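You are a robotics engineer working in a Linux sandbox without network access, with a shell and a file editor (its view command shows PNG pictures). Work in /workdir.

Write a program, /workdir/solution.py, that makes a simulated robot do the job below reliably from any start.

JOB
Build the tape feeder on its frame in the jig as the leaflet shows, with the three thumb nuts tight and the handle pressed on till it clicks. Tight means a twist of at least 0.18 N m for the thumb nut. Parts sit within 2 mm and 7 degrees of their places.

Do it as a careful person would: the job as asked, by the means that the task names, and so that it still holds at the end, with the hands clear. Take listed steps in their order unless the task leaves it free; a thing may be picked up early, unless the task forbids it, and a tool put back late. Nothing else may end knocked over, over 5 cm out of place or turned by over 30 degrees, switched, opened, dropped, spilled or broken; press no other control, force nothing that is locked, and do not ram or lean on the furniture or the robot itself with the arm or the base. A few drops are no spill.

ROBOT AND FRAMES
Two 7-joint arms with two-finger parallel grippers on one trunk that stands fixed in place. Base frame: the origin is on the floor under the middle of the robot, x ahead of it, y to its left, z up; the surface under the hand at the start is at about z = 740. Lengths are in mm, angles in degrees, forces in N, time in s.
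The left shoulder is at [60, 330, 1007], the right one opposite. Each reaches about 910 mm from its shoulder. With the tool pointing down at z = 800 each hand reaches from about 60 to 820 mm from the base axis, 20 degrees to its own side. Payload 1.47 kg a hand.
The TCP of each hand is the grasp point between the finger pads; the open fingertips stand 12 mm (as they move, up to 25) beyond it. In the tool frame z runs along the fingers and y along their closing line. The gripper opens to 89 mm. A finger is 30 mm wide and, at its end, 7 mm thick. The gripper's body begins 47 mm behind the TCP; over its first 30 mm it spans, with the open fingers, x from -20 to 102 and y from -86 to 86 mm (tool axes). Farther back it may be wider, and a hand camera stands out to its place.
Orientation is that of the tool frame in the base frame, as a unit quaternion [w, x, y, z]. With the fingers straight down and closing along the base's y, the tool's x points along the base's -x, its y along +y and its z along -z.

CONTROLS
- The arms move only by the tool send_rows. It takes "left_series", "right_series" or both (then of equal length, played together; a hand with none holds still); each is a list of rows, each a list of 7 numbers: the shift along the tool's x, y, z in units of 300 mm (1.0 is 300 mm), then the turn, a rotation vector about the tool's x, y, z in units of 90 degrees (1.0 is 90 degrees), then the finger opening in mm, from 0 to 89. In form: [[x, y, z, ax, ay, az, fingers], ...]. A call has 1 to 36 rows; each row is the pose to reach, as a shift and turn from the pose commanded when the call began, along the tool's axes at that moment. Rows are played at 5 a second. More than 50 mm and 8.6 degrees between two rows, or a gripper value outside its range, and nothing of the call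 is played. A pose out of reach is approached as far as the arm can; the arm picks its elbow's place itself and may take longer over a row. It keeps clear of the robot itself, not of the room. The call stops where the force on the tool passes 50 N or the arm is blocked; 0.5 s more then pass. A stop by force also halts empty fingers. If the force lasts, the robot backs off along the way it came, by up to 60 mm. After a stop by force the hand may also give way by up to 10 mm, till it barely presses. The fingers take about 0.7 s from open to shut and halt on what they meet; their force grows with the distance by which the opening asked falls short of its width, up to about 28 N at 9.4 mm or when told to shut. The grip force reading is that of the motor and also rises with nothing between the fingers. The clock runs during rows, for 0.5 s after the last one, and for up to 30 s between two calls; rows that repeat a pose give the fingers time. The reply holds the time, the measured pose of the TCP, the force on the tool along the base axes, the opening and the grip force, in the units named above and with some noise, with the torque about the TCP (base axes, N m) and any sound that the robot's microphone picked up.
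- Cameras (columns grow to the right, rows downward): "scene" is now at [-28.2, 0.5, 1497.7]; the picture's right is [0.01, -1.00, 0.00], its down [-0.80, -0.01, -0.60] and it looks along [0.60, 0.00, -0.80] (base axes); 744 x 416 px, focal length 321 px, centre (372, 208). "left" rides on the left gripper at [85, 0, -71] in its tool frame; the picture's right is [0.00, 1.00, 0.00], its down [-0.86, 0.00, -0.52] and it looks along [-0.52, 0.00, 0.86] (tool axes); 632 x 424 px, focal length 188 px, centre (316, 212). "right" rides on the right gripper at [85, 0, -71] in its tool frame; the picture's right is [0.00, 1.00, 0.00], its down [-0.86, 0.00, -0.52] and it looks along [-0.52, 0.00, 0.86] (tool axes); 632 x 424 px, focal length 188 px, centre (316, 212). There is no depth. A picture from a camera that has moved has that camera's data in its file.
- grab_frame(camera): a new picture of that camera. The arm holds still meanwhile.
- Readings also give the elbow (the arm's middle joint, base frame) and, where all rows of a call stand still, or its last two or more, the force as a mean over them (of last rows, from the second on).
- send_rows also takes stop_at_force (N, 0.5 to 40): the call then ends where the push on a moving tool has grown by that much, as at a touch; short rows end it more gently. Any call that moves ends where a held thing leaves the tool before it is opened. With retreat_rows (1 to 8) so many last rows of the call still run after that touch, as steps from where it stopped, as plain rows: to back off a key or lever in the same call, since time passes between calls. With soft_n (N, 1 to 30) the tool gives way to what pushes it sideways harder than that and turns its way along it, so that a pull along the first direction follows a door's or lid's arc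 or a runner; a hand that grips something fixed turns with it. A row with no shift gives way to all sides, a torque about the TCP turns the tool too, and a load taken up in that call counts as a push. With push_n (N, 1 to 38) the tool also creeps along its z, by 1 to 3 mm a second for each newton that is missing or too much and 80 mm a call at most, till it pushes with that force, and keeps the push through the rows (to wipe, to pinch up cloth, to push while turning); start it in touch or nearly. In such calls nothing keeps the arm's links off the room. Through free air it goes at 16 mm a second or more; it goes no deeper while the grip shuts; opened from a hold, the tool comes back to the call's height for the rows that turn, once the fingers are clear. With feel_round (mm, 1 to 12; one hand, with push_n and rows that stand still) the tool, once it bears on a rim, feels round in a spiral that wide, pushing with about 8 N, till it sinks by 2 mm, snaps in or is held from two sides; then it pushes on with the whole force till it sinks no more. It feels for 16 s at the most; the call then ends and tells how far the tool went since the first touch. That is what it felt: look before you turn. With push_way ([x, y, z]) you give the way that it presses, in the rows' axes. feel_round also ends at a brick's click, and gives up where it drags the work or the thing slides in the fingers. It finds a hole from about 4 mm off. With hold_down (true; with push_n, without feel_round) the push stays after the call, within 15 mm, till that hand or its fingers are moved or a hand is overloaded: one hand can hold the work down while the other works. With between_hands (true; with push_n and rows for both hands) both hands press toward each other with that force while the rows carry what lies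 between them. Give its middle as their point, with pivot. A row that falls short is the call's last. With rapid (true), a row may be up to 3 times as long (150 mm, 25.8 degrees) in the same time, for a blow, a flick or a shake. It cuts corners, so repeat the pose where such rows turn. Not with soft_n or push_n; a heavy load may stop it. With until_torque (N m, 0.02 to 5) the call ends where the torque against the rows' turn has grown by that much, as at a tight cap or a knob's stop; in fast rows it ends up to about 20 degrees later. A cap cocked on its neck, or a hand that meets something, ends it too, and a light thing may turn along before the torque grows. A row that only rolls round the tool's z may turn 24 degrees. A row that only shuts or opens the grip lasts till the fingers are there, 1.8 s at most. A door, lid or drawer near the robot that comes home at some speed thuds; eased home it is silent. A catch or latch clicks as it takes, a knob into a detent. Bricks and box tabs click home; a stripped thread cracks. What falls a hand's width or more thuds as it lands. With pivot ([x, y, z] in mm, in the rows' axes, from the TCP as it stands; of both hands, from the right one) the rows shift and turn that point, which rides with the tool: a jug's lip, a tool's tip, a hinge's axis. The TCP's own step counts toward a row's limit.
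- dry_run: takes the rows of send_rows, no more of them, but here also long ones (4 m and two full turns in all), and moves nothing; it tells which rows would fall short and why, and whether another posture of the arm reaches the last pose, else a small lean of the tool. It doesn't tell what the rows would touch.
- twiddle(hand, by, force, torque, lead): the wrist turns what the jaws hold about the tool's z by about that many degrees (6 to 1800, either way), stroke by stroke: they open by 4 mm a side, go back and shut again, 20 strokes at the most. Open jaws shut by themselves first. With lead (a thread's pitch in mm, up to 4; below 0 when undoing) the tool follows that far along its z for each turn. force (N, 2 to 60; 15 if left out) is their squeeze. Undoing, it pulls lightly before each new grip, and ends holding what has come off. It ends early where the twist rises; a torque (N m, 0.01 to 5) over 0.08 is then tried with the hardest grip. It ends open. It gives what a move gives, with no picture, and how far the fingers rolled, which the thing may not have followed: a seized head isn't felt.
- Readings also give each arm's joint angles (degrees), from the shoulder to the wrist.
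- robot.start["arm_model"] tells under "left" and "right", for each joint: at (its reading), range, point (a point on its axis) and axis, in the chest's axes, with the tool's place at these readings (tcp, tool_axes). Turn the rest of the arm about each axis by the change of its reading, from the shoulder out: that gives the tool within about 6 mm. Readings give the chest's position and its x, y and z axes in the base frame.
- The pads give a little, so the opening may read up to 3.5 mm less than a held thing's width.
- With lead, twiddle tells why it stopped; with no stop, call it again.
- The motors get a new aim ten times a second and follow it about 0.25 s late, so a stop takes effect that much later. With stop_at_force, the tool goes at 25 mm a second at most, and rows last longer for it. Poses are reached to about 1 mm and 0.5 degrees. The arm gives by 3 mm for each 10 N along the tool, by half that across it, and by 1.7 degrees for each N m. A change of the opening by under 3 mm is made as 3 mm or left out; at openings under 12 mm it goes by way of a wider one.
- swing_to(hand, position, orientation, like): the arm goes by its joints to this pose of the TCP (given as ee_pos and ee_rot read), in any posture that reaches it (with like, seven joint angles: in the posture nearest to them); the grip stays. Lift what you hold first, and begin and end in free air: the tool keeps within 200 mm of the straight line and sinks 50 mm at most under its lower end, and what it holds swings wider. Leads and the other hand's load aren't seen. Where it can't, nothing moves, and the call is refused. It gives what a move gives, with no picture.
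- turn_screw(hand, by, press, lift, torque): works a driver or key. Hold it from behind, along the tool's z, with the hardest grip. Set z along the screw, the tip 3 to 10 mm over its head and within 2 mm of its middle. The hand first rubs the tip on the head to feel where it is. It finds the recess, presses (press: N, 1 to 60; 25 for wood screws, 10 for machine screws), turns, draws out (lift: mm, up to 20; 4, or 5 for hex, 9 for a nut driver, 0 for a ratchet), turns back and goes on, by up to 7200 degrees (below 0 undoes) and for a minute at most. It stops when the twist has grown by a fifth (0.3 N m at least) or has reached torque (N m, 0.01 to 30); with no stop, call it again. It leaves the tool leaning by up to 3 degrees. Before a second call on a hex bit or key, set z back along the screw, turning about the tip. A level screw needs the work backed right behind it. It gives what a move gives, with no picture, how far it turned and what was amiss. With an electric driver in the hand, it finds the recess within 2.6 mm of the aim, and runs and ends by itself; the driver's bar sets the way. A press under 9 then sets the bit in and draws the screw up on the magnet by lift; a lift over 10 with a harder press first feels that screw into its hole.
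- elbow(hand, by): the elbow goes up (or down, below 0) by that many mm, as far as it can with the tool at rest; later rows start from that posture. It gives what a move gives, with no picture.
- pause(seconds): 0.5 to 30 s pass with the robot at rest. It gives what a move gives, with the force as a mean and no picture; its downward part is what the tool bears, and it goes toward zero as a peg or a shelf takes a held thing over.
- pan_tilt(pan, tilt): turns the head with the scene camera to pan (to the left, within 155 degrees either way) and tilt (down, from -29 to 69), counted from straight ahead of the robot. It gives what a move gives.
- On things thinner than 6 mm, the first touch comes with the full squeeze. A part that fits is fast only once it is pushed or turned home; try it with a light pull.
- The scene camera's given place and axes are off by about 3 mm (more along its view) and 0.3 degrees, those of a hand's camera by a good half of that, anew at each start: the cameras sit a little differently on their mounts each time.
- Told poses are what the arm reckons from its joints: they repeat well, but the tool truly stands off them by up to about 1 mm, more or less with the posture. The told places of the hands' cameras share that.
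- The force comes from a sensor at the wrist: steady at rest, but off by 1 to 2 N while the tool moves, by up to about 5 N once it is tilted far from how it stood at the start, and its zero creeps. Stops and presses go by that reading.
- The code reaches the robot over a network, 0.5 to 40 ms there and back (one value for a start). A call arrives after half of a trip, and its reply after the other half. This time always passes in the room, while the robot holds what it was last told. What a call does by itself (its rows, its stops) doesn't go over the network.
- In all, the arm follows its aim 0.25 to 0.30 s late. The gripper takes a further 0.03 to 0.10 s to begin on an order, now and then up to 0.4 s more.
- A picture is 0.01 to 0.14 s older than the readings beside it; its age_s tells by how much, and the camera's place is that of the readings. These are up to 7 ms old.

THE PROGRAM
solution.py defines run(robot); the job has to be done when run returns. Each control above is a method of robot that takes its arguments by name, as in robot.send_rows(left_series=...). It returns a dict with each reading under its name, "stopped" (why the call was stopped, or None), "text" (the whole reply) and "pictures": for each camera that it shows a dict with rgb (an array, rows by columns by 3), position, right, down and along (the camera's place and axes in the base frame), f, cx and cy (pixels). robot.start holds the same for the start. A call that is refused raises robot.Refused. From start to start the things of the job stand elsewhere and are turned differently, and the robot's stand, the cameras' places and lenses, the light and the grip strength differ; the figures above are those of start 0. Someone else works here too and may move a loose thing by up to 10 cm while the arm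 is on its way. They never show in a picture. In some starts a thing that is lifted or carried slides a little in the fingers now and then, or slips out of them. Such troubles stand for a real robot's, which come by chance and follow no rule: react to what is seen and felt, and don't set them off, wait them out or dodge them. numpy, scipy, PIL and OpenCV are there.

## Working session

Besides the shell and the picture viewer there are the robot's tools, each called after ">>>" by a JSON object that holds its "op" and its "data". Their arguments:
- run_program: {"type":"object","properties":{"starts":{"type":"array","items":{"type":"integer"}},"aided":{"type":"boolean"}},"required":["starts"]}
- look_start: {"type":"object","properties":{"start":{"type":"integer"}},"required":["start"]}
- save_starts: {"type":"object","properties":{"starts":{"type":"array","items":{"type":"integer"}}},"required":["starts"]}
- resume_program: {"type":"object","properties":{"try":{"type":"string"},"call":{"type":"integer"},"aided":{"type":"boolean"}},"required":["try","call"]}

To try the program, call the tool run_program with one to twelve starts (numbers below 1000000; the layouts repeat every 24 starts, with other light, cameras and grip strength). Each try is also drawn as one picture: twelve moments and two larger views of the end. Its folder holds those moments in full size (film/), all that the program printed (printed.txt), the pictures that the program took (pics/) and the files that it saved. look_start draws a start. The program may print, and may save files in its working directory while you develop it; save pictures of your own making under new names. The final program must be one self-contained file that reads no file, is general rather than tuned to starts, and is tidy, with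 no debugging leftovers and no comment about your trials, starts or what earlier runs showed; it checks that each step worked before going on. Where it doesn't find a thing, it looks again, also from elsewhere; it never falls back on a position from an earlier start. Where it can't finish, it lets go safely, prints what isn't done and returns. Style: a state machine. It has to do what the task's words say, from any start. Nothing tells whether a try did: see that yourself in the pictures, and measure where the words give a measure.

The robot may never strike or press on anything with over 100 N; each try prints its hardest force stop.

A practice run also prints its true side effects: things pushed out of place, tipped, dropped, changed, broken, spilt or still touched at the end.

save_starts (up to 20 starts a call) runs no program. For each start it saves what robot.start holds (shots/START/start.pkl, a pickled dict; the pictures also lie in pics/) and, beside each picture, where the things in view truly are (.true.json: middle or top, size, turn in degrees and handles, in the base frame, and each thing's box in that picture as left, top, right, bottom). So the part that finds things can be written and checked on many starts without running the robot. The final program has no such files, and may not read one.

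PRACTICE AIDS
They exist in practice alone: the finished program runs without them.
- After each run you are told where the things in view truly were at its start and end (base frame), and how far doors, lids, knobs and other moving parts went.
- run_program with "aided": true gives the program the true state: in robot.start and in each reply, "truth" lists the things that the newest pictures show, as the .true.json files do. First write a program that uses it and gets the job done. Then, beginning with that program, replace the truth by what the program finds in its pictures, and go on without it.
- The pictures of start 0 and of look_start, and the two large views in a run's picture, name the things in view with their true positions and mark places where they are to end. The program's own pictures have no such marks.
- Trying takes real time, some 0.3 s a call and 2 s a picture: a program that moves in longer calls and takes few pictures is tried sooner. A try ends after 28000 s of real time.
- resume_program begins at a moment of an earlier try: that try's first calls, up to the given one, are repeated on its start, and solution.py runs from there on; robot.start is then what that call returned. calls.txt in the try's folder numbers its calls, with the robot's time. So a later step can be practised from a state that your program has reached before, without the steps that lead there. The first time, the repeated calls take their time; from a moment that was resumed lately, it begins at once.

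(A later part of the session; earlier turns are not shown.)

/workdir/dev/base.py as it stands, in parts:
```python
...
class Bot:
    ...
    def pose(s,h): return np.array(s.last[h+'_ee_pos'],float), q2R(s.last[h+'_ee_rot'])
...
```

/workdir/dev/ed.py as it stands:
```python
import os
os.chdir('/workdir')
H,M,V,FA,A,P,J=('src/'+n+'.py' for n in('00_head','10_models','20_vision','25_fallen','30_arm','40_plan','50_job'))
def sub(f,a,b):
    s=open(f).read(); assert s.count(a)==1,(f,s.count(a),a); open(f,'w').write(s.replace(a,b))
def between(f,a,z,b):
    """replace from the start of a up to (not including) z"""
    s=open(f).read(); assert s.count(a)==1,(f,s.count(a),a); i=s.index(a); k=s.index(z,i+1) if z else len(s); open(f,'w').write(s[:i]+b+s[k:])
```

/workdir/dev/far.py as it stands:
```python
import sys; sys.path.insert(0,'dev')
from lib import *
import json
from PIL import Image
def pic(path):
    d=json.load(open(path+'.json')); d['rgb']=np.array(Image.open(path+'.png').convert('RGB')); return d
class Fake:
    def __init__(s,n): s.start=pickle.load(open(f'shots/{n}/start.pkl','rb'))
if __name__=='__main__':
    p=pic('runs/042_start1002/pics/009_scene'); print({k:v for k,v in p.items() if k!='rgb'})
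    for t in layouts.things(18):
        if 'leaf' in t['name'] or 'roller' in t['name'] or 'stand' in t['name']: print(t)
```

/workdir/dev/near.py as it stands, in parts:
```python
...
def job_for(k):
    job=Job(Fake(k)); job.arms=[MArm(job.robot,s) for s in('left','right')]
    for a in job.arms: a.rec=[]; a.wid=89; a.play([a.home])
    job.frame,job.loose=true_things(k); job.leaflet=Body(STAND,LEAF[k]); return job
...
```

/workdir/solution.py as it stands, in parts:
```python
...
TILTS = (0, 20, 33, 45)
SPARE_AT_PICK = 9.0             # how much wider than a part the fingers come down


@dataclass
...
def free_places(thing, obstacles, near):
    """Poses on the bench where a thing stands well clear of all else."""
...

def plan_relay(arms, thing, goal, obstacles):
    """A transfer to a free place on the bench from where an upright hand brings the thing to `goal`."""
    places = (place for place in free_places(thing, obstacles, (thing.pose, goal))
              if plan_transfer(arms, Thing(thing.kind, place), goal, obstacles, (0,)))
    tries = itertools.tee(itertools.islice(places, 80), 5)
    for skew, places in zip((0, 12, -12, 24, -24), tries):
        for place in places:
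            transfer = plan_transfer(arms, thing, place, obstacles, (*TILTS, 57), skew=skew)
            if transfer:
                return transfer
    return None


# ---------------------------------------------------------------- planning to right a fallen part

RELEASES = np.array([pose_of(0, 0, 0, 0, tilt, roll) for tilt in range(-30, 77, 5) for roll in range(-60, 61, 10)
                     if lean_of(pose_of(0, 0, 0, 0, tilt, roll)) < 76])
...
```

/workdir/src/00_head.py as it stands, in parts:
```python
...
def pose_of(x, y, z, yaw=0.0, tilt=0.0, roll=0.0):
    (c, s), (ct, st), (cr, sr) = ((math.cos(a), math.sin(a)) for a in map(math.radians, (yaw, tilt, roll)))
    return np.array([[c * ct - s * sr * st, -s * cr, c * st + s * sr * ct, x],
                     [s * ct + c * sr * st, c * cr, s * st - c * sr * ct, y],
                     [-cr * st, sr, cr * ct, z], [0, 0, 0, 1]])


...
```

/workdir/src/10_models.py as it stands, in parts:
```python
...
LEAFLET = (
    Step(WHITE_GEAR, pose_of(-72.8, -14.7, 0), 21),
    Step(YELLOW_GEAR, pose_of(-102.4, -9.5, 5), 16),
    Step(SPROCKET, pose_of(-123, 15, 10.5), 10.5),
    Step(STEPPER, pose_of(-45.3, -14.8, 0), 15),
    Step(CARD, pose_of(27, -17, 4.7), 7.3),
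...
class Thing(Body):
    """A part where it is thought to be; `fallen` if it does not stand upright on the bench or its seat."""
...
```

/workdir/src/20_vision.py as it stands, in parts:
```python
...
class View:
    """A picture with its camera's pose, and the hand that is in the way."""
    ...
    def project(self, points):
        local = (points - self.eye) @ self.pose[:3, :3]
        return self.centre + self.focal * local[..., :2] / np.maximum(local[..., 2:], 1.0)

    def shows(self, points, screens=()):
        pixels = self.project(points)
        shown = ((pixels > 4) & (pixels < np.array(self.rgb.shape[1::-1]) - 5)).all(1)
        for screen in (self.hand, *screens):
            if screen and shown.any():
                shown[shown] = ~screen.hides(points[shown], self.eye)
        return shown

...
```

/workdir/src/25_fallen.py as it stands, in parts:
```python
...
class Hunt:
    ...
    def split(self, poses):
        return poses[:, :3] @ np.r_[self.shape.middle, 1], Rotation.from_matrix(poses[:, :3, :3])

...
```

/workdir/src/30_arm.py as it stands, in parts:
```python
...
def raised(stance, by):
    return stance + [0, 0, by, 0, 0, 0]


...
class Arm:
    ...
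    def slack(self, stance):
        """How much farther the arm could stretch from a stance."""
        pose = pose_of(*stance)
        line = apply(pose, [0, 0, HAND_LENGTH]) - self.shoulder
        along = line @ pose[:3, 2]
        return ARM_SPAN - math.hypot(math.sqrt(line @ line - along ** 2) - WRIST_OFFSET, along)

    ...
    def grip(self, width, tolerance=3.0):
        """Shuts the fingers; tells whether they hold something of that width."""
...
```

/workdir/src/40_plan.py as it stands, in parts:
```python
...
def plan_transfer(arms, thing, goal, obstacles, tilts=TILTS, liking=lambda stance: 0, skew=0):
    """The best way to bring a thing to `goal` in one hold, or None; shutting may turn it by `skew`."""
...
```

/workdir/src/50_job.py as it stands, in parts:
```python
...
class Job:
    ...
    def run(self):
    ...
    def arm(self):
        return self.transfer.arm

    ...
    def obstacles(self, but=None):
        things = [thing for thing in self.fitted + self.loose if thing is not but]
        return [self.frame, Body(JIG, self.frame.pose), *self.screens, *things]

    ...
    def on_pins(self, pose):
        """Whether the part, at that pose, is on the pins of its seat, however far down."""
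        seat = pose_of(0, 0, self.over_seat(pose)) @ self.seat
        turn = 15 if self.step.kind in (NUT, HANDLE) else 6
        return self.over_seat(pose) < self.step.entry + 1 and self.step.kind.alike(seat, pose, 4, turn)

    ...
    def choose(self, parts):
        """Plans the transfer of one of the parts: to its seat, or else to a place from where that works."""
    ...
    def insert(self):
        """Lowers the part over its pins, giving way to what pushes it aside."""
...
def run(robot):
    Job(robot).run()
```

View /tmp/far.png

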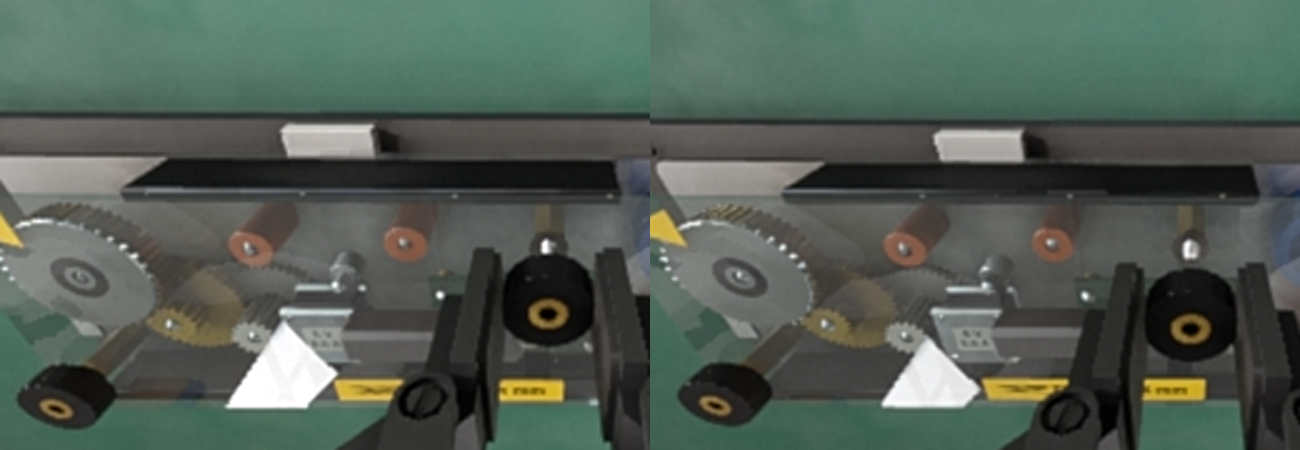

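View /tmp/far2.png

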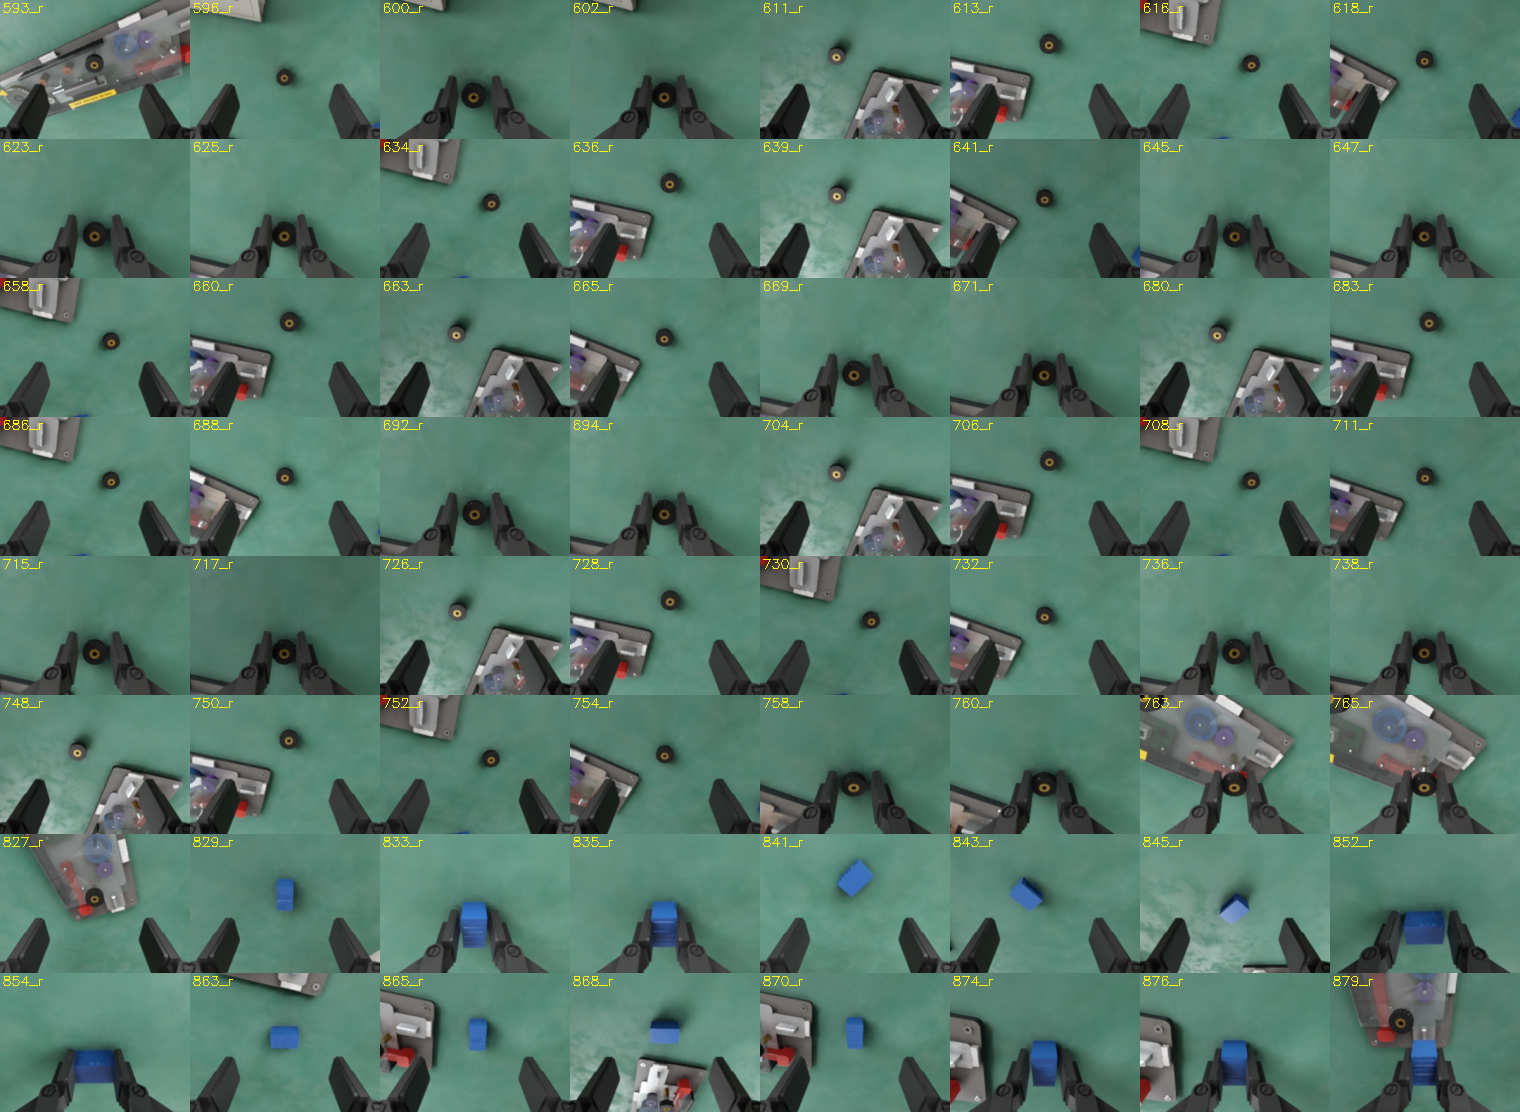

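```bash
cd /workdir && cat > dev/relay.py <<'EOF'
import sys; sys.path.insert(0,'dev')
from near import *
order=[s.kind for s in LEAFLET]; rng=np.random.default_rng(0)
for k in map(int,sys.argv[1:]):
    job=job_for(k); alls=job.loose
    for i,step in enumerate(LEAFLET):
        job.todo=list(LEAFLET[i:]); t=time.time()
        job.choose([p for p in job.loose if p.kind is step.kind]); T=job.transfer; t=time.time()-t
        if not job.on_pins(T.goal):
            ok=[bool(plan_transfer(job.arms,Thing(step.kind,T.goal@pose_of(*rng.normal(0,2.5,2),0,rng.normal(0,2))),job.seat,job.obstacles(job.part),(0,))) for _ in range(12)]
            on=plan_transfer(job.arms,Thing(step.kind,T.goal),job.seat,job.obstacles(job.part),(0,))
            print(k,step.kind.name,job.part.pose[:2,3],'>',T.goal[:2,3].round(),'rescue' if T.grip.depth==0 else '','tilt',round(T.pick[4]),'slack',on and round(on.arm.slack(raised(on.pick,70)),1),'ok',sum(ok),f'{t:.1f}s',flush=True)
        job.loose.remove(job.part); job.fitted.append(Thing(step.kind,job.seat))
EOF
(python dev/relay.py 0 1 2 3 4 5 6 7 8 9 10 11 > /tmp/n1.txt & python dev/relay.py 12 13 14 15 16 17 18 19 20 21 22 23 > /tmp/n2.txt; wait); cat /tmp/n1.txt /tmp/n2.txt | tr -s ' '
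```

```text
1 side cover [813. -39.] > [450. 30.] tilt 33 slack 180.2 ok 12 5.1s
1 thumb nut [707. 11.] > [ 750. -150.] tilt 20 slack 0.0 ok 5 0.2s
1 handle [713. -68.] > [ 750. -180.] tilt 20 slack 6.6 ok 12 1.0s
2 thumb nut [ 792. -372.] > [ 690. -330.] tilt 20 slack 82.4 ok 12 0.0s
3 thumb nut [ 775. -348.] > [ 690. -300.] tilt 20 slack 81.7 ok 12 0.1s
7 side cover [722. 15.] > [ 750. -150.] tilt 20 slack 0.4 ok 12 6.6s
7 thumb nut [ 868. -341.] > [ 750. -180.] tilt 33 slack 6.9 ok 11 0.3s
7 thumb nut [ 858. -233.] > [ 720. -180.] tilt 33 slack 36.0 ok 12 0.1s
9 side cover [722. 26.] > [750. 210.] tilt 20 slack 12.5 ok 12 4.5s
11 stepper drive [776. 348.] > [750. 240.] tilt 20 slack 3.0 ok 10 0.6s
11 thumb nut [ 607. -270.] > [510. -30.] tilt 0 slack 135.5 ok 12 0.5s
11 thumb nut [ 825. -197.] > [ 750. -150.] tilt 20 slack 0.0 ok 7 0.1s
14 stepper drive [806. 426.] > [690. 330.] tilt 20 slack 88.5 ok 12 0.1s
14 handle [ 913. -221.] > [ 720. -150.] tilt 57 slack 28.4 ok 12 15.8s
15 thumb nut [ 818. -444.] > [ 720. -300.] tilt 20 slack 52.0 ok 12 0.0s
16 handle [ 844. -287.] > [ 720. -210.] tilt 20 slack 41.5 ok 12 0.3s
17 side cover [747. 46.] > [630. 270.] tilt 45 slack 138.4 ok 12 5.3s
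17 thumb nut [ 780. -272.] > [ 690. -210.] tilt 20 slack 71.2 ok 12 0.1s
18 thumb nut [ 681. -180.] > [690. 30.] tilt 20 slack 15.2 ok 12 0.3s
18 thumb nut [ 838. -125.] > [720. -60.] tilt 33 slack 0.0 ok 8 0.0s
19 control card [866. 300.] > [720. 180.] tilt 33 slack 37.7 ok 12 0.2s
19 peel wheel [ 881. -274.] > [ 750. -270.] tilt 57 slack 20.5 ok 12 1.2s
20 thumb nut [ 763. -452.] > [ 660. -300.] tilt 20 slack 111.3 ok 12 0.1s
21 latch lever [ 842. -519.] > [ 720. -390.] tilt 33 slack 36.5 ok 12 0.1s
22 side cover [723. -38.] > [720. 60.] tilt 20 slack 0.4 ok 12 1.1s
23 control card [866. 309.] > [750. 180.] tilt 33 slack 6.5 ok 12 0.7s
```

```bash
cd /workdir && cat > /tmp/e.py <<'EOF'
import sys; sys.path.insert(0,'dev')
from ed import *
sub(P,'''fingers come down
''','''fingers come down
PLACING_ERRORS = [pose_of(8 * x, 8 * y, 0, 4 * x * y) for x in (-1, 1) for y in (-1, 1)]
''')
between(P,'def plan_relay','# ---------------------------------------------------------------- planning to right','''def plan_relay(arms, thing, goal, obstacles):
    """A transfer to a free place on the bench, from all round which an upright hand brings the thing to `goal`."""
    def handy(place):
        return plan_transfer(arms, Thing(thing.kind, place), goal, obstacles, (0,))

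    places = filter(handy, free_places(thing, obstacles, (thing.pose, goal)))
    tries = itertools.tee(itertools.islice(places, 80), 5)
    for skew, places in zip((0, 12, -12, 24, -24), tries):
        for place in places:
            transfer = plan_transfer(arms, thing, place, obstacles, (*TILTS, 57), skew=skew)
            if transfer and all(handy(place @ error) for error in PLACING_ERRORS):
                return transfer
    return None


''')
EOF
python /tmp/e.py; (python dev/relay.py 0 1 2 3 4 5 6 7 8 9 10 11 > /tmp/n1.txt & python dev/relay.py 12 13 14 15 16 17 18 19 20 21 22 23 > /tmp/n2.txt; wait); cat /tmp/n1.txt /tmp/n2.txt | tr -s ' '; cat src/[0-8]*.py > solution.py; awk 'length>120' solution.py; md5sum solution.py; cp -r src src_bak_046
```

```text
1 side cover [813. -39.] > [450. 30.] tilt 33 slack 180.2 ok 12 6.6s
1 thumb nut [707. 11.] > [ 750. -210.] tilt 20 slack 12.7 ok 12 0.2s
1 handle [713. -68.] > [ 750. -210.] tilt 20 slack 12.3 ok 12 2.4s
2 thumb nut [ 792. -372.] > [ 690. -330.] tilt 20 slack 82.4 ok 12 0.1s
3 thumb nut [ 775. -348.] > [ 690. -300.] tilt 20 slack 81.7 ok 12 0.1s
7 side cover [722. 15.] > [720. 210.] tilt 20 slack 41.8 ok 12 5.5s
7 thumb nut [ 868. -341.] > [ 720. -180.] tilt 33 slack 36.0 ok 12 0.3s
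7 thumb nut [ 858. -233.] > [ 720. -180.] tilt 33 slack 36.0 ok 12 0.1s
9 side cover [722. 26.] > [750. 210.] tilt 20 slack 12.5 ok 12 8.0s
11 stepper drive [776. 348.] > [720. 300.] tilt 20 slack 40.1 ok 12 2.3s
11 thumb nut [ 607. -270.] > [510. -30.] tilt 0 slack 135.5 ok 12 0.9s
11 thumb nut [ 825. -197.] > [ 720. -180.] tilt 20 slack 36.0 ok 12 0.2s
14 stepper drive [806. 426.] > [690. 330.] tilt 20 slack 88.5 ok 12 0.5s
14 handle [ 913. -221.] > [ 720. -150.] tilt 57 slack 28.4 ok 12 16.5s
15 thumb nut [ 818. -444.] > [ 720. -300.] tilt 20 slack 52.0 ok 12 0.1s
16 handle [ 844. -287.] > [ 720. -210.] tilt 20 slack 41.5 ok 12 0.3s
17 side cover [747. 46.] > [630. 270.] tilt 45 slack 138.4 ok 12 8.6s
17 thumb nut [ 780. -272.] > [ 690. -210.] tilt 20 slack 71.2 ok 12 0.2s
18 thumb nut [ 681. -180.] > [690. 30.] tilt 20 slack 15.2 ok 12 0.8s
18 thumb nut [ 838. -125.] > [720. -90.] tilt 33 slack 10.7 ok 12 0.2s
19 control card [866. 300.] > [720. 180.] tilt 33 slack 37.7 ok 12 0.4s
19 peel wheel [ 881. -274.] > [ 750. -270.] tilt 57 slack 20.5 ok 12 3.7s
20 thumb nut [ 763. -452.] > [ 660. -300.] tilt 20 slack 111.3 ok 12 0.1s
21 latch lever [ 842. -519.] > [ 720. -390.] tilt 33 slack 36.5 ok 12 0.2s
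22 side cover [723. -38.] > [720. 90.] tilt 20 slack 10.6 ok 12 1.4s
23 control card [866. 309.] > [750. 180.] tilt 33 slack 6.5 ok 12 0.8s
e2a4f7cf398218d56a410ccabd8ba87a  solution.py
```

>>> {"op": "run_program", "data": {"starts": [360001,360007,360011,360018,360022,360023]}}

```text
start 360001: the program ran to its end; ended at 1154 s after 669 calls; force stops 0; side effects: none; picture: runs/046_start360001/film.png
truly, at the start (base frame, mm): white gear middle [480.0, 196.0, 751.0], turned -111.0 degrees; yellow gear middle [751.0, 309.0, 747.0], turned -25.0 degrees; sprocket wheel middle [777.0, 184.0, 745.0], turned -163.0 degrees; stepper drive middle [645.0, 233.0, 751.0], turned -84.0 degrees; feeder control card middle [646.0, 313.0, 746.0], turned -174.0 degrees; guide roller middle [807.0, 339.0, 750.0], turned -27.0 degrees; guide roller middle [584.0, 170.0, 750.0], turned -8.0 degrees; peel wheel middle [783.0, -394.0, 749.0], turned -95.0 degrees; pinch wheel middle [660.0, -366.0, 749.0], turned 46.0 degrees; latch lever middle [687.0, -519.0, 749.0], turned -143.0 degrees; feeder side cover middle [813.0, -39.0, 748.0], turned 92.0 degrees; thumb nut middle [707.0, 11.0, 747.0], turned -163.0 degrees; thumb nut middle [507.0, -166.0, 747.0], turned -25.0 degrees; thumb nut middle [395.0, -331.0, 747.0], turned 57.0 degrees; feeder handle middle [713.0, -68.0, 753.0], turned 66.0 degrees; feeder frame middle [626.0, -52.0, 766.0], turned -90.0 degrees
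truly, at the end (base frame, mm): white gear middle [611.0, 42.0, 762.0], turned -111.0 degrees; yellow gear middle [617.0, 71.0, 764.0], turned -58.0 degrees; sprocket wheel middle [641.0, 92.0, 768.0], turned -163.0 degrees; stepper drive middle [611.0, 15.0, 763.0], turned -90.0 degrees; feeder control card middle [609.0, -58.0, 763.0], turned -90.0 degrees; guide roller middle [655.0, -22.0, 762.0], turned -30.0 degrees; guide roller middle [653.0, 30.0, 762.0], turned -8.0 degrees; peel wheel middle [651.0, -118.0, 761.0], turned -71.0 degrees; pinch wheel middle [651.0, -148.0, 761.0], turned 58.0 degrees; latch lever middle [601.0, -165.0, 761.0], turned -90.0 degrees; feeder side cover middle [626.0, -32.0, 782.0], turned -90.0 degrees; thumb nut middle [627.0, -174.0, 784.0], turned -175.0 degrees; thumb nut middle [594.0, 110.0, 784.0], turned -47.0 degrees; thumb nut middle [658.0, -70.0, 784.0], turned 36.0 degrees; feeder handle middle [651.0, -207.0, 765.0], turned 90.0 degrees
white gear fitted
yellow gear fitted
sprocket wheel fitted
stepper drive fitted
control card fitted
guide roller fitted
guide roller fitted
latch lever fitted
INSERT: the pinch wheel does not go down on its seat
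pinch wheel fitted
peel wheel fitted
CARRY: the right arm did not get through: stopped in row 17 (right hand): the held thing left the tool; the commanded pose is now the measured one
side cover fitted
thumb nut fitted
thumb nut fitted
thumb nut fitted
handle fitted
done

start 360007: the program ran to its end; ended at 1088 s after 637 calls; force stops 0; side effects: none; picture: runs/046_start360007/film.png
truly, at the start (base frame, mm): white gear middle [446.0, 313.0, 751.0], turned 126.0 degrees; yellow gear middle [371.0, 46.0, 747.0], turned -24.0 degrees; sprocket wheel middle [580.0, 279.0, 745.0], turned -78.0 degrees; stepper drive middle [684.0, 337.0, 751.0], turned 27.0 degrees; feeder control card middle [800.0, 374.0, 746.0], turned -60.0 degrees; guide roller middle [414.0, 400.0, 750.0], turned -19.0 degrees; guide roller middle [498.0, 426.0, 750.0], turned 96.0 degrees; peel wheel middle [766.0, -338.0, 749.0], turned -31.0 degrees; pinch wheel middle [447.0, -58.0, 749.0], turned -106.0 degrees; latch lever middle [497.0, -401.0, 749.0], turned -25.0 degrees; feeder side cover middle [722.0, 15.0, 748.0], turned 95.0 degrees; thumb nut middle [858.0, -233.0, 747.0], turned 84.0 degrees; thumb nut middle [646.0, -239.0, 747.0], turned 161.0 degrees; thumb nut middle [868.0, -341.0, 747.0], turned 134.0 degrees; feeder handle middle [605.0, -369.0, 753.0], turned 4.0 degrees; feeder frame middle [576.0, -2.0, 766.0], turned -90.0 degrees
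truly, at the end (base frame, mm): white gear middle [561.0, 92.0, 762.0], turned 130.0 degrees; yellow gear middle [566.0, 122.0, 764.0], turned -32.0 degrees; sprocket wheel middle [591.0, 142.0, 768.0], turned -78.0 degrees; stepper drive middle [561.0, 65.0, 763.0], turned -90.0 degrees; feeder control card middle [560.0, -8.0, 763.0], turned -90.0 degrees; guide roller middle [603.0, 80.0, 762.0], turned -18.0 degrees; guide roller middle [605.0, 28.0, 762.0], turned 98.0 degrees; peel wheel middle [601.0, -68.0, 761.0], turned 10.0 degrees; pinch wheel middle [601.0, -98.0, 761.0], turned -86.0 degrees; latch lever middle [552.0, -115.0, 761.0], turned -90.0 degrees; feeder side cover middle [577.0, 20.0, 782.0], turned -90.0 degrees; thumb nut middle [608.0, -20.0, 784.0], turned 59.0 degrees; thumb nut middle [544.0, 160.0, 784.0], turned 129.0 degrees; thumb nut middle [577.0, -124.0, 784.0], turned 47.0 degrees; feeder handle middle [601.0, -157.0, 765.0], turned 90.0 degrees
white gear fitted
yellow gear fitted
sprocket wheel fitted
stepper drive fitted
control card fitted
guide roller fitted
guide roller fitted
latch lever fitted
pinch wheel fitted
peel wheel fitted
side cover fitted
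thumb nut fitted
thumb nut fitted
thumb nut fitted
handle fitted
done

start 360011: the program ran to its end; ended at 1047 s after 634 calls; force stops 0; side effects: none; picture: runs/046_start360011/film.png
truly, at the start (base frame, mm): white gear middle [460.0, 100.0, 751.0], turned -93.0 degrees; yellow gear middle [816.0, 451.0, 747.0], turned -144.0 degrees; sprocket wheel middle [633.0, 347.0, 745.0], turned 169.0 degrees; stepper drive middle [776.0, 348.0, 751.0], turned 167.0 degrees; feeder control card middle [431.0, 359.0, 746.0], turned 0.0 degrees; guide roller middle [832.0, 224.0, 750.0], turned -162.0 degrees; guide roller middle [671.0, 278.0, 750.0], turned -80.0 degrees; peel wheel middle [520.0, -15.0, 749.0], turned 87.0 degrees; pinch wheel middle [695.0, -324.0, 749.0], turned -47.0 degrees; latch lever middle [731.0, -216.0, 749.0], turned 150.0 degrees; feeder side cover middle [781.0, 13.0, 748.0], turned -96.0 degrees; thumb nut middle [825.0, -197.0, 747.0], turned 106.0 degrees; thumb nut middle [563.0, -216.0, 747.0], turned 28.0 degrees; thumb nut middle [607.0, -270.0, 747.0], turned -176.0 degrees; feeder handle middle [753.0, -389.0, 753.0], turned -149.0 degrees; feeder frame middle [626.0, 48.0, 766.0], turned -90.0 degrees
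truly, at the end (base frame, mm): white gear middle [612.0, 142.0, 762.0], turned -93.0 degrees; yellow gear middle [617.0, 171.0, 764.0], turned -153.0 degrees; sprocket wheel middle [641.0, 192.0, 768.0], turned 169.0 degrees; stepper drive middle [612.0, 114.0, 763.0], turned -90.0 degrees; feeder control card middle [610.0, 42.0, 763.0], turned -90.0 degrees; guide roller middle [655.0, 78.0, 762.0], turned -163.0 degrees; guide roller middle [653.0, 130.0, 762.0], turned -81.0 degrees; peel wheel middle [651.0, -18.0, 761.0], turned 94.0 degrees; pinch wheel middle [651.0, -48.0, 761.0], turned -47.0 degrees; latch lever middle [601.0, -65.0, 761.0], turned -90.0 degrees; feeder side cover middle [627.0, 68.0, 782.0], turned -90.0 degrees; thumb nut middle [627.0, -74.0, 784.0], turned 83.0 degrees; thumb nut middle [594.0, 210.0, 784.0], turned 4.0 degrees; thumb nut middle [658.0, 30.0, 784.0], turned 156.0 degrees; feeder handle middle [651.0, -107.0, 765.0], turned -90.0 degrees
white gear fitted
yellow gear fitted
sprocket wheel fitted
stepper drive fitted
control card fitted
guide roller fitted
guide roller fitted
latch lever fitted
pinch wheel fitted
peel wheel fitted
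side cover fitted
thumb nut fitted
thumb nut fitted
thumb nut fitted
handle fitted
done

start 360018: the program ran to its end; ended at 1014 s after 608 calls; force stops 0; side effects: none; picture: runs/046_start360018/film.png
truly, at the start (base frame, mm): white gear middle [345.0, 265.0, 751.0], turned 59.0 degrees; yellow gear middle [656.0, 407.0, 747.0], turned 18.0 degrees; sprocket wheel middle [685.0, 553.0, 745.0], turned -132.0 degrees; stepper drive middle [759.0, 344.0, 751.0], turned -58.0 degrees; feeder control card middle [403.0, 385.0, 746.0], turned 61.0 degrees; guide roller middle [654.0, 119.0, 750.0], turned 3.0 degrees; guide roller middle [849.0, 400.0, 750.0], turned -143.0 degrees; peel wheel middle [365.0, 109.0, 749.0], turned -38.0 degrees; pinch wheel middle [456.0, -177.0, 749.0], turned 62.0 degrees; latch lever middle [553.0, -164.0, 749.0], turned 145.0 degrees; feeder side cover middle [747.0, 82.0, 748.0], turned -90.0 degrees; thumb nut middle [681.0, -180.0, 747.0], turned -127.0 degrees; thumb nut middle [662.0, -95.0, 747.0], turned 145.0 degrees; thumb nut middle [838.0, -125.0, 747.0], turned -42.0 degrees; feeder handle middle [390.0, -80.0, 753.0], turned 88.0 degrees; feeder frame middle [576.0, 98.0, 766.0], turned -90.0 degrees
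truly, at the end (base frame, mm): white gear middle [562.0, 192.0, 762.0], turned 56.0 degrees; yellow gear middle [567.0, 222.0, 764.0], turned -24.0 degrees; sprocket wheel middle [592.0, 242.0, 768.0], turned -132.0 degrees; stepper drive middle [562.0, 165.0, 763.0], turned -90.0 degrees; feeder control card middle [559.0, 92.0, 763.0], turned -90.0 degrees; guide roller middle [605.0, 128.0, 762.0], turned -180.0 degrees; guide roller middle [603.0, 180.0, 762.0], turned -143.0 degrees; peel wheel middle [601.0, 32.0, 761.0], turned -39.0 degrees; pinch wheel middle [601.0, 3.0, 761.0], turned 98.0 degrees; latch lever middle [551.0, -15.0, 761.0], turned -90.0 degrees; feeder side cover middle [576.0, 119.0, 782.0], turned -90.0 degrees; thumb nut middle [544.0, 260.0, 784.0], turned -160.0 degrees; thumb nut middle [608.0, 80.0, 784.0], turned 127.0 degrees; thumb nut middle [577.0, -24.0, 784.0], turned -67.0 degrees; feeder handle middle [601.0, -57.0, 765.0], turned 90.0 degrees
white gear fitted
yellow gear fitted
sprocket wheel fitted
stepper drive fitted
control card fitted
guide roller fitted
guide roller fitted
latch lever fitted
pinch wheel fitted
peel wheel fitted
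side cover fitted
thumb nut fitted
thumb nut fitted
thumb nut fitted
handle fitted
done

start 360022: the program ran to its end; ended at 993 s after 581 calls; force stops 0; side effects: none; picture: runs/046_start360022/film.png
truly, at the start (base frame, mm): white gear middle [795.0, 344.0, 751.0], turned -157.0 degrees; yellow gear middle [451.0, 127.0, 747.0], turned -104.0 degrees; sprocket wheel middle [753.0, 217.0, 745.0], turned 128.0 degrees; stepper drive middle [597.0, 279.0, 751.0], turned 117.0 degrees; feeder control card middle [758.0, 436.0, 746.0], turned -20.0 degrees; guide roller middle [700.0, 321.0, 750.0], turned 59.0 degrees; guide roller middle [417.0, 191.0, 750.0], turned 3.0 degrees; peel wheel middle [453.0, 38.0, 749.0], turned 109.0 degrees; pinch wheel middle [897.0, -303.0, 749.0], turned -127.0 degrees; latch lever middle [460.0, -56.0, 749.0], turned -62.0 degrees; feeder side cover middle [723.0, -38.0, 748.0], turned 90.0 degrees; thumb nut middle [644.0, -318.0, 747.0], turned -31.0 degrees; thumb nut middle [707.0, -365.0, 747.0], turned 126.0 degrees; thumb nut middle [651.0, -247.0, 747.0], turned 93.0 degrees; feeder handle middle [510.0, -366.0, 753.0], turned -92.0 degrees; feeder frame middle [576.0, -2.0, 766.0], turned -90.0 degrees
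truly, at the end (base frame, mm): white gear middle [561.0, 92.0, 762.0], turned -156.0 degrees; yellow gear middle [567.0, 122.0, 764.0], turned -119.0 degrees; sprocket wheel middle [591.0, 142.0, 768.0], turned 128.0 degrees; stepper drive middle [561.0, 65.0, 763.0], turned -90.0 degrees; feeder control card middle [559.0, -8.0, 763.0], turned -90.0 degrees; guide roller middle [603.0, 80.0, 762.0], turned 62.0 degrees; guide roller middle [605.0, 28.0, 762.0], turned 0.0 degrees; peel wheel middle [601.0, -68.0, 761.0], turned 116.0 degrees; pinch wheel middle [601.0, -97.0, 761.0], turned -96.0 degrees; latch lever middle [551.0, -115.0, 761.0], turned -90.0 degrees; feeder side cover middle [576.0, 19.0, 782.0], turned -90.0 degrees; thumb nut middle [608.0, -20.0, 784.0], turned -53.0 degrees; thumb nut middle [544.0, 160.0, 784.0], turned 101.0 degrees; thumb nut middle [577.0, -124.0, 784.0], turned 70.0 degrees; feeder handle middle [601.0, -157.0, 765.0], turned -90.0 degrees
white gear fitted
yellow gear fitted
sprocket wheel fitted
stepper drive fitted
control card fitted
guide roller fitted
guide roller fitted
latch lever fitted
pinch wheel fitted
peel wheel fitted
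side cover fitted
thumb nut fitted
thumb nut fitted
thumb nut fitted
handle fitted
done

start 360023: the program ran to its end; ended at 955 s after 580 calls; force stops 0; side effects: none; picture: runs/046_start360023/film.png
truly, at the start (base frame, mm): white gear middle [760.0, 148.0, 751.0], turned -134.0 degrees; yellow gear middle [755.0, 232.0, 747.0], turned -96.0 degrees; sprocket wheel middle [539.0, 160.0, 745.0], turned 3.0 degrees; stepper drive middle [497.0, 54.0, 751.0], turned 145.0 degrees; feeder control card middle [866.0, 309.0, 746.0], turned 92.0 degrees; guide roller middle [525.0, -124.0, 750.0], turned 44.0 degrees; guide roller middle [714.0, 321.0, 750.0], turned 172.0 degrees; peel wheel middle [451.0, -381.0, 749.0], turned 92.0 degrees; pinch wheel middle [459.0, -213.0, 749.0], turned -165.0 degrees; latch lever middle [723.0, -433.0, 749.0], turned -3.0 degrees; feeder side cover middle [777.0, -68.0, 748.0], turned -100.0 degrees; thumb nut middle [752.0, -344.0, 747.0], turned 124.0 degrees; thumb nut middle [621.0, -419.0, 747.0], turned -179.0 degrees; thumb nut middle [543.0, -507.0, 747.0], turned -108.0 degrees; feeder handle middle [609.0, -339.0, 753.0], turned 168.0 degrees; feeder frame middle [626.0, -102.0, 766.0], turned -90.0 degrees
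truly, at the end (base frame, mm): white gear middle [612.0, -9.0, 762.0], turned -140.0 degrees; yellow gear middle [617.0, 21.0, 764.0], turned -130.0 degrees; sprocket wheel middle [641.0, 42.0, 768.0], turned 3.0 degrees; stepper drive middle [612.0, -36.0, 763.0], turned -90.0 degrees; feeder control card middle [609.0, -108.0, 763.0], turned -90.0 degrees; guide roller middle [653.0, -20.0, 762.0], turned 170.0 degrees; peel wheel middle [651.0, -168.0, 761.0], turned 138.0 degrees; pinch wheel middle [651.0, -198.0, 761.0], turned -168.0 degrees; latch lever middle [601.0, -215.0, 761.0], turned -90.0 degrees; feeder side cover middle [626.0, -82.0, 782.0], turned -90.0 degrees; thumb nut middle [658.0, -120.0, 784.0], turned 102.0 degrees; thumb nut middle [594.0, 60.0, 784.0], turned 150.0 degrees; thumb nut middle [627.0, -224.0, 784.0], turned -130.0 degrees; feeder handle middle [651.0, -257.0, 765.0], turned -90.0 degrees
white gear fitted
the yellow gear has been moved
yellow gear fitted
sprocket wheel fitted
stepper drive fitted
control card fitted
guide roller fitted
guide roller fitted
latch lever fitted
pinch wheel fitted
peel wheel fitted
side cover fitted
thumb nut fitted
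thumb nut fitted
thumb nut fitted
handle fitted
done
```

```bash
cd /workdir && cat > /tmp/v.py <<'EOF'
import sys; sys.path.insert(0,'dev')
from far import *
def crops(run,P,lo,hi,n,rev=False,R=60):
    fs=sorted(glob.glob(f'runs/{run}/pics/*t.json')); ims=[]; P=np.array([P],float)
    for f in fs[::-1] if rev else fs:
        k=int(f.split('/')[-1][:3])
        if not lo<k<hi: continue
        v=View(pic(f[:-5]))
        if v.shows(P).all() and (v.project(P)[:,1]<300).all() and np.linalg.norm(v.eye-P[0])<220 and (rev or abs(v.project(P)[0,0]-316)<8):
            c=v.project(P).mean(0).astype(int); x0,y0=max(c[0]-R,0),max(c[1]-R,0)
            ims.append(cv2.resize(v.rgb[y0:y0+2*R,x0:x0+2*R].astype(np.uint8),(280,280),interpolation=cv2.INTER_CUBIC)); cv2.putText(ims[-1],run[-6:]+' '+str(k),(2,14),0,.5,(255,255,0),1); print(k,v.eye)
            if len(ims)==n: break
    return ims
ims=crops('046_start360001',[651,-148,775],250,420,13)+crops('046_start360023',[655,-72,762],0,999,2,True,80)
while len(ims)%5: ims.append(ims[0]*0)
Image.fromarray(np.vstack([np.hstack(ims[i:i+5]) for i in range(0,len(ims),5)])).save('/tmp/far.png')
EOF
python /tmp/v.py; sed -n 275,282p runs/046_start360001/calls.txt | cut -c1-200
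```

```text
268 [ 723.7 -105.7  900.1]
270 [ 721.6 -106.9  880.9]
273 [ 722.4 -106.5  875.8]
276 [ 722.4 -106.5  875.7]
279 [ 722.7 -106.8  856.3]
283 [ 722.9 -106.7  856.3]
286 [ 723.6 -106.5  855.9]
291 [625.8 -67.8 900.3]
293 [ 732.1 -124.9  901.4]
296 [ 674.7 -229.5  900.7]
301 [693.  -74.8 853.7]
303 [693.3 -74.7 854.8]
305 [693.4 -74.7 854.5]
545 [ 708.9 -201.9  893. ]
543 [ 709.6 -201.7  900.1]
275 427.8 s send_rows
276 429.3 s send_rows
277 430.3 s send_rows
278 432.1 s send_rows
279 432.1 s grab_frame
280 435.8 s send_rows
281 435.8 s grab_frame
282 437.5 s send_rows
```

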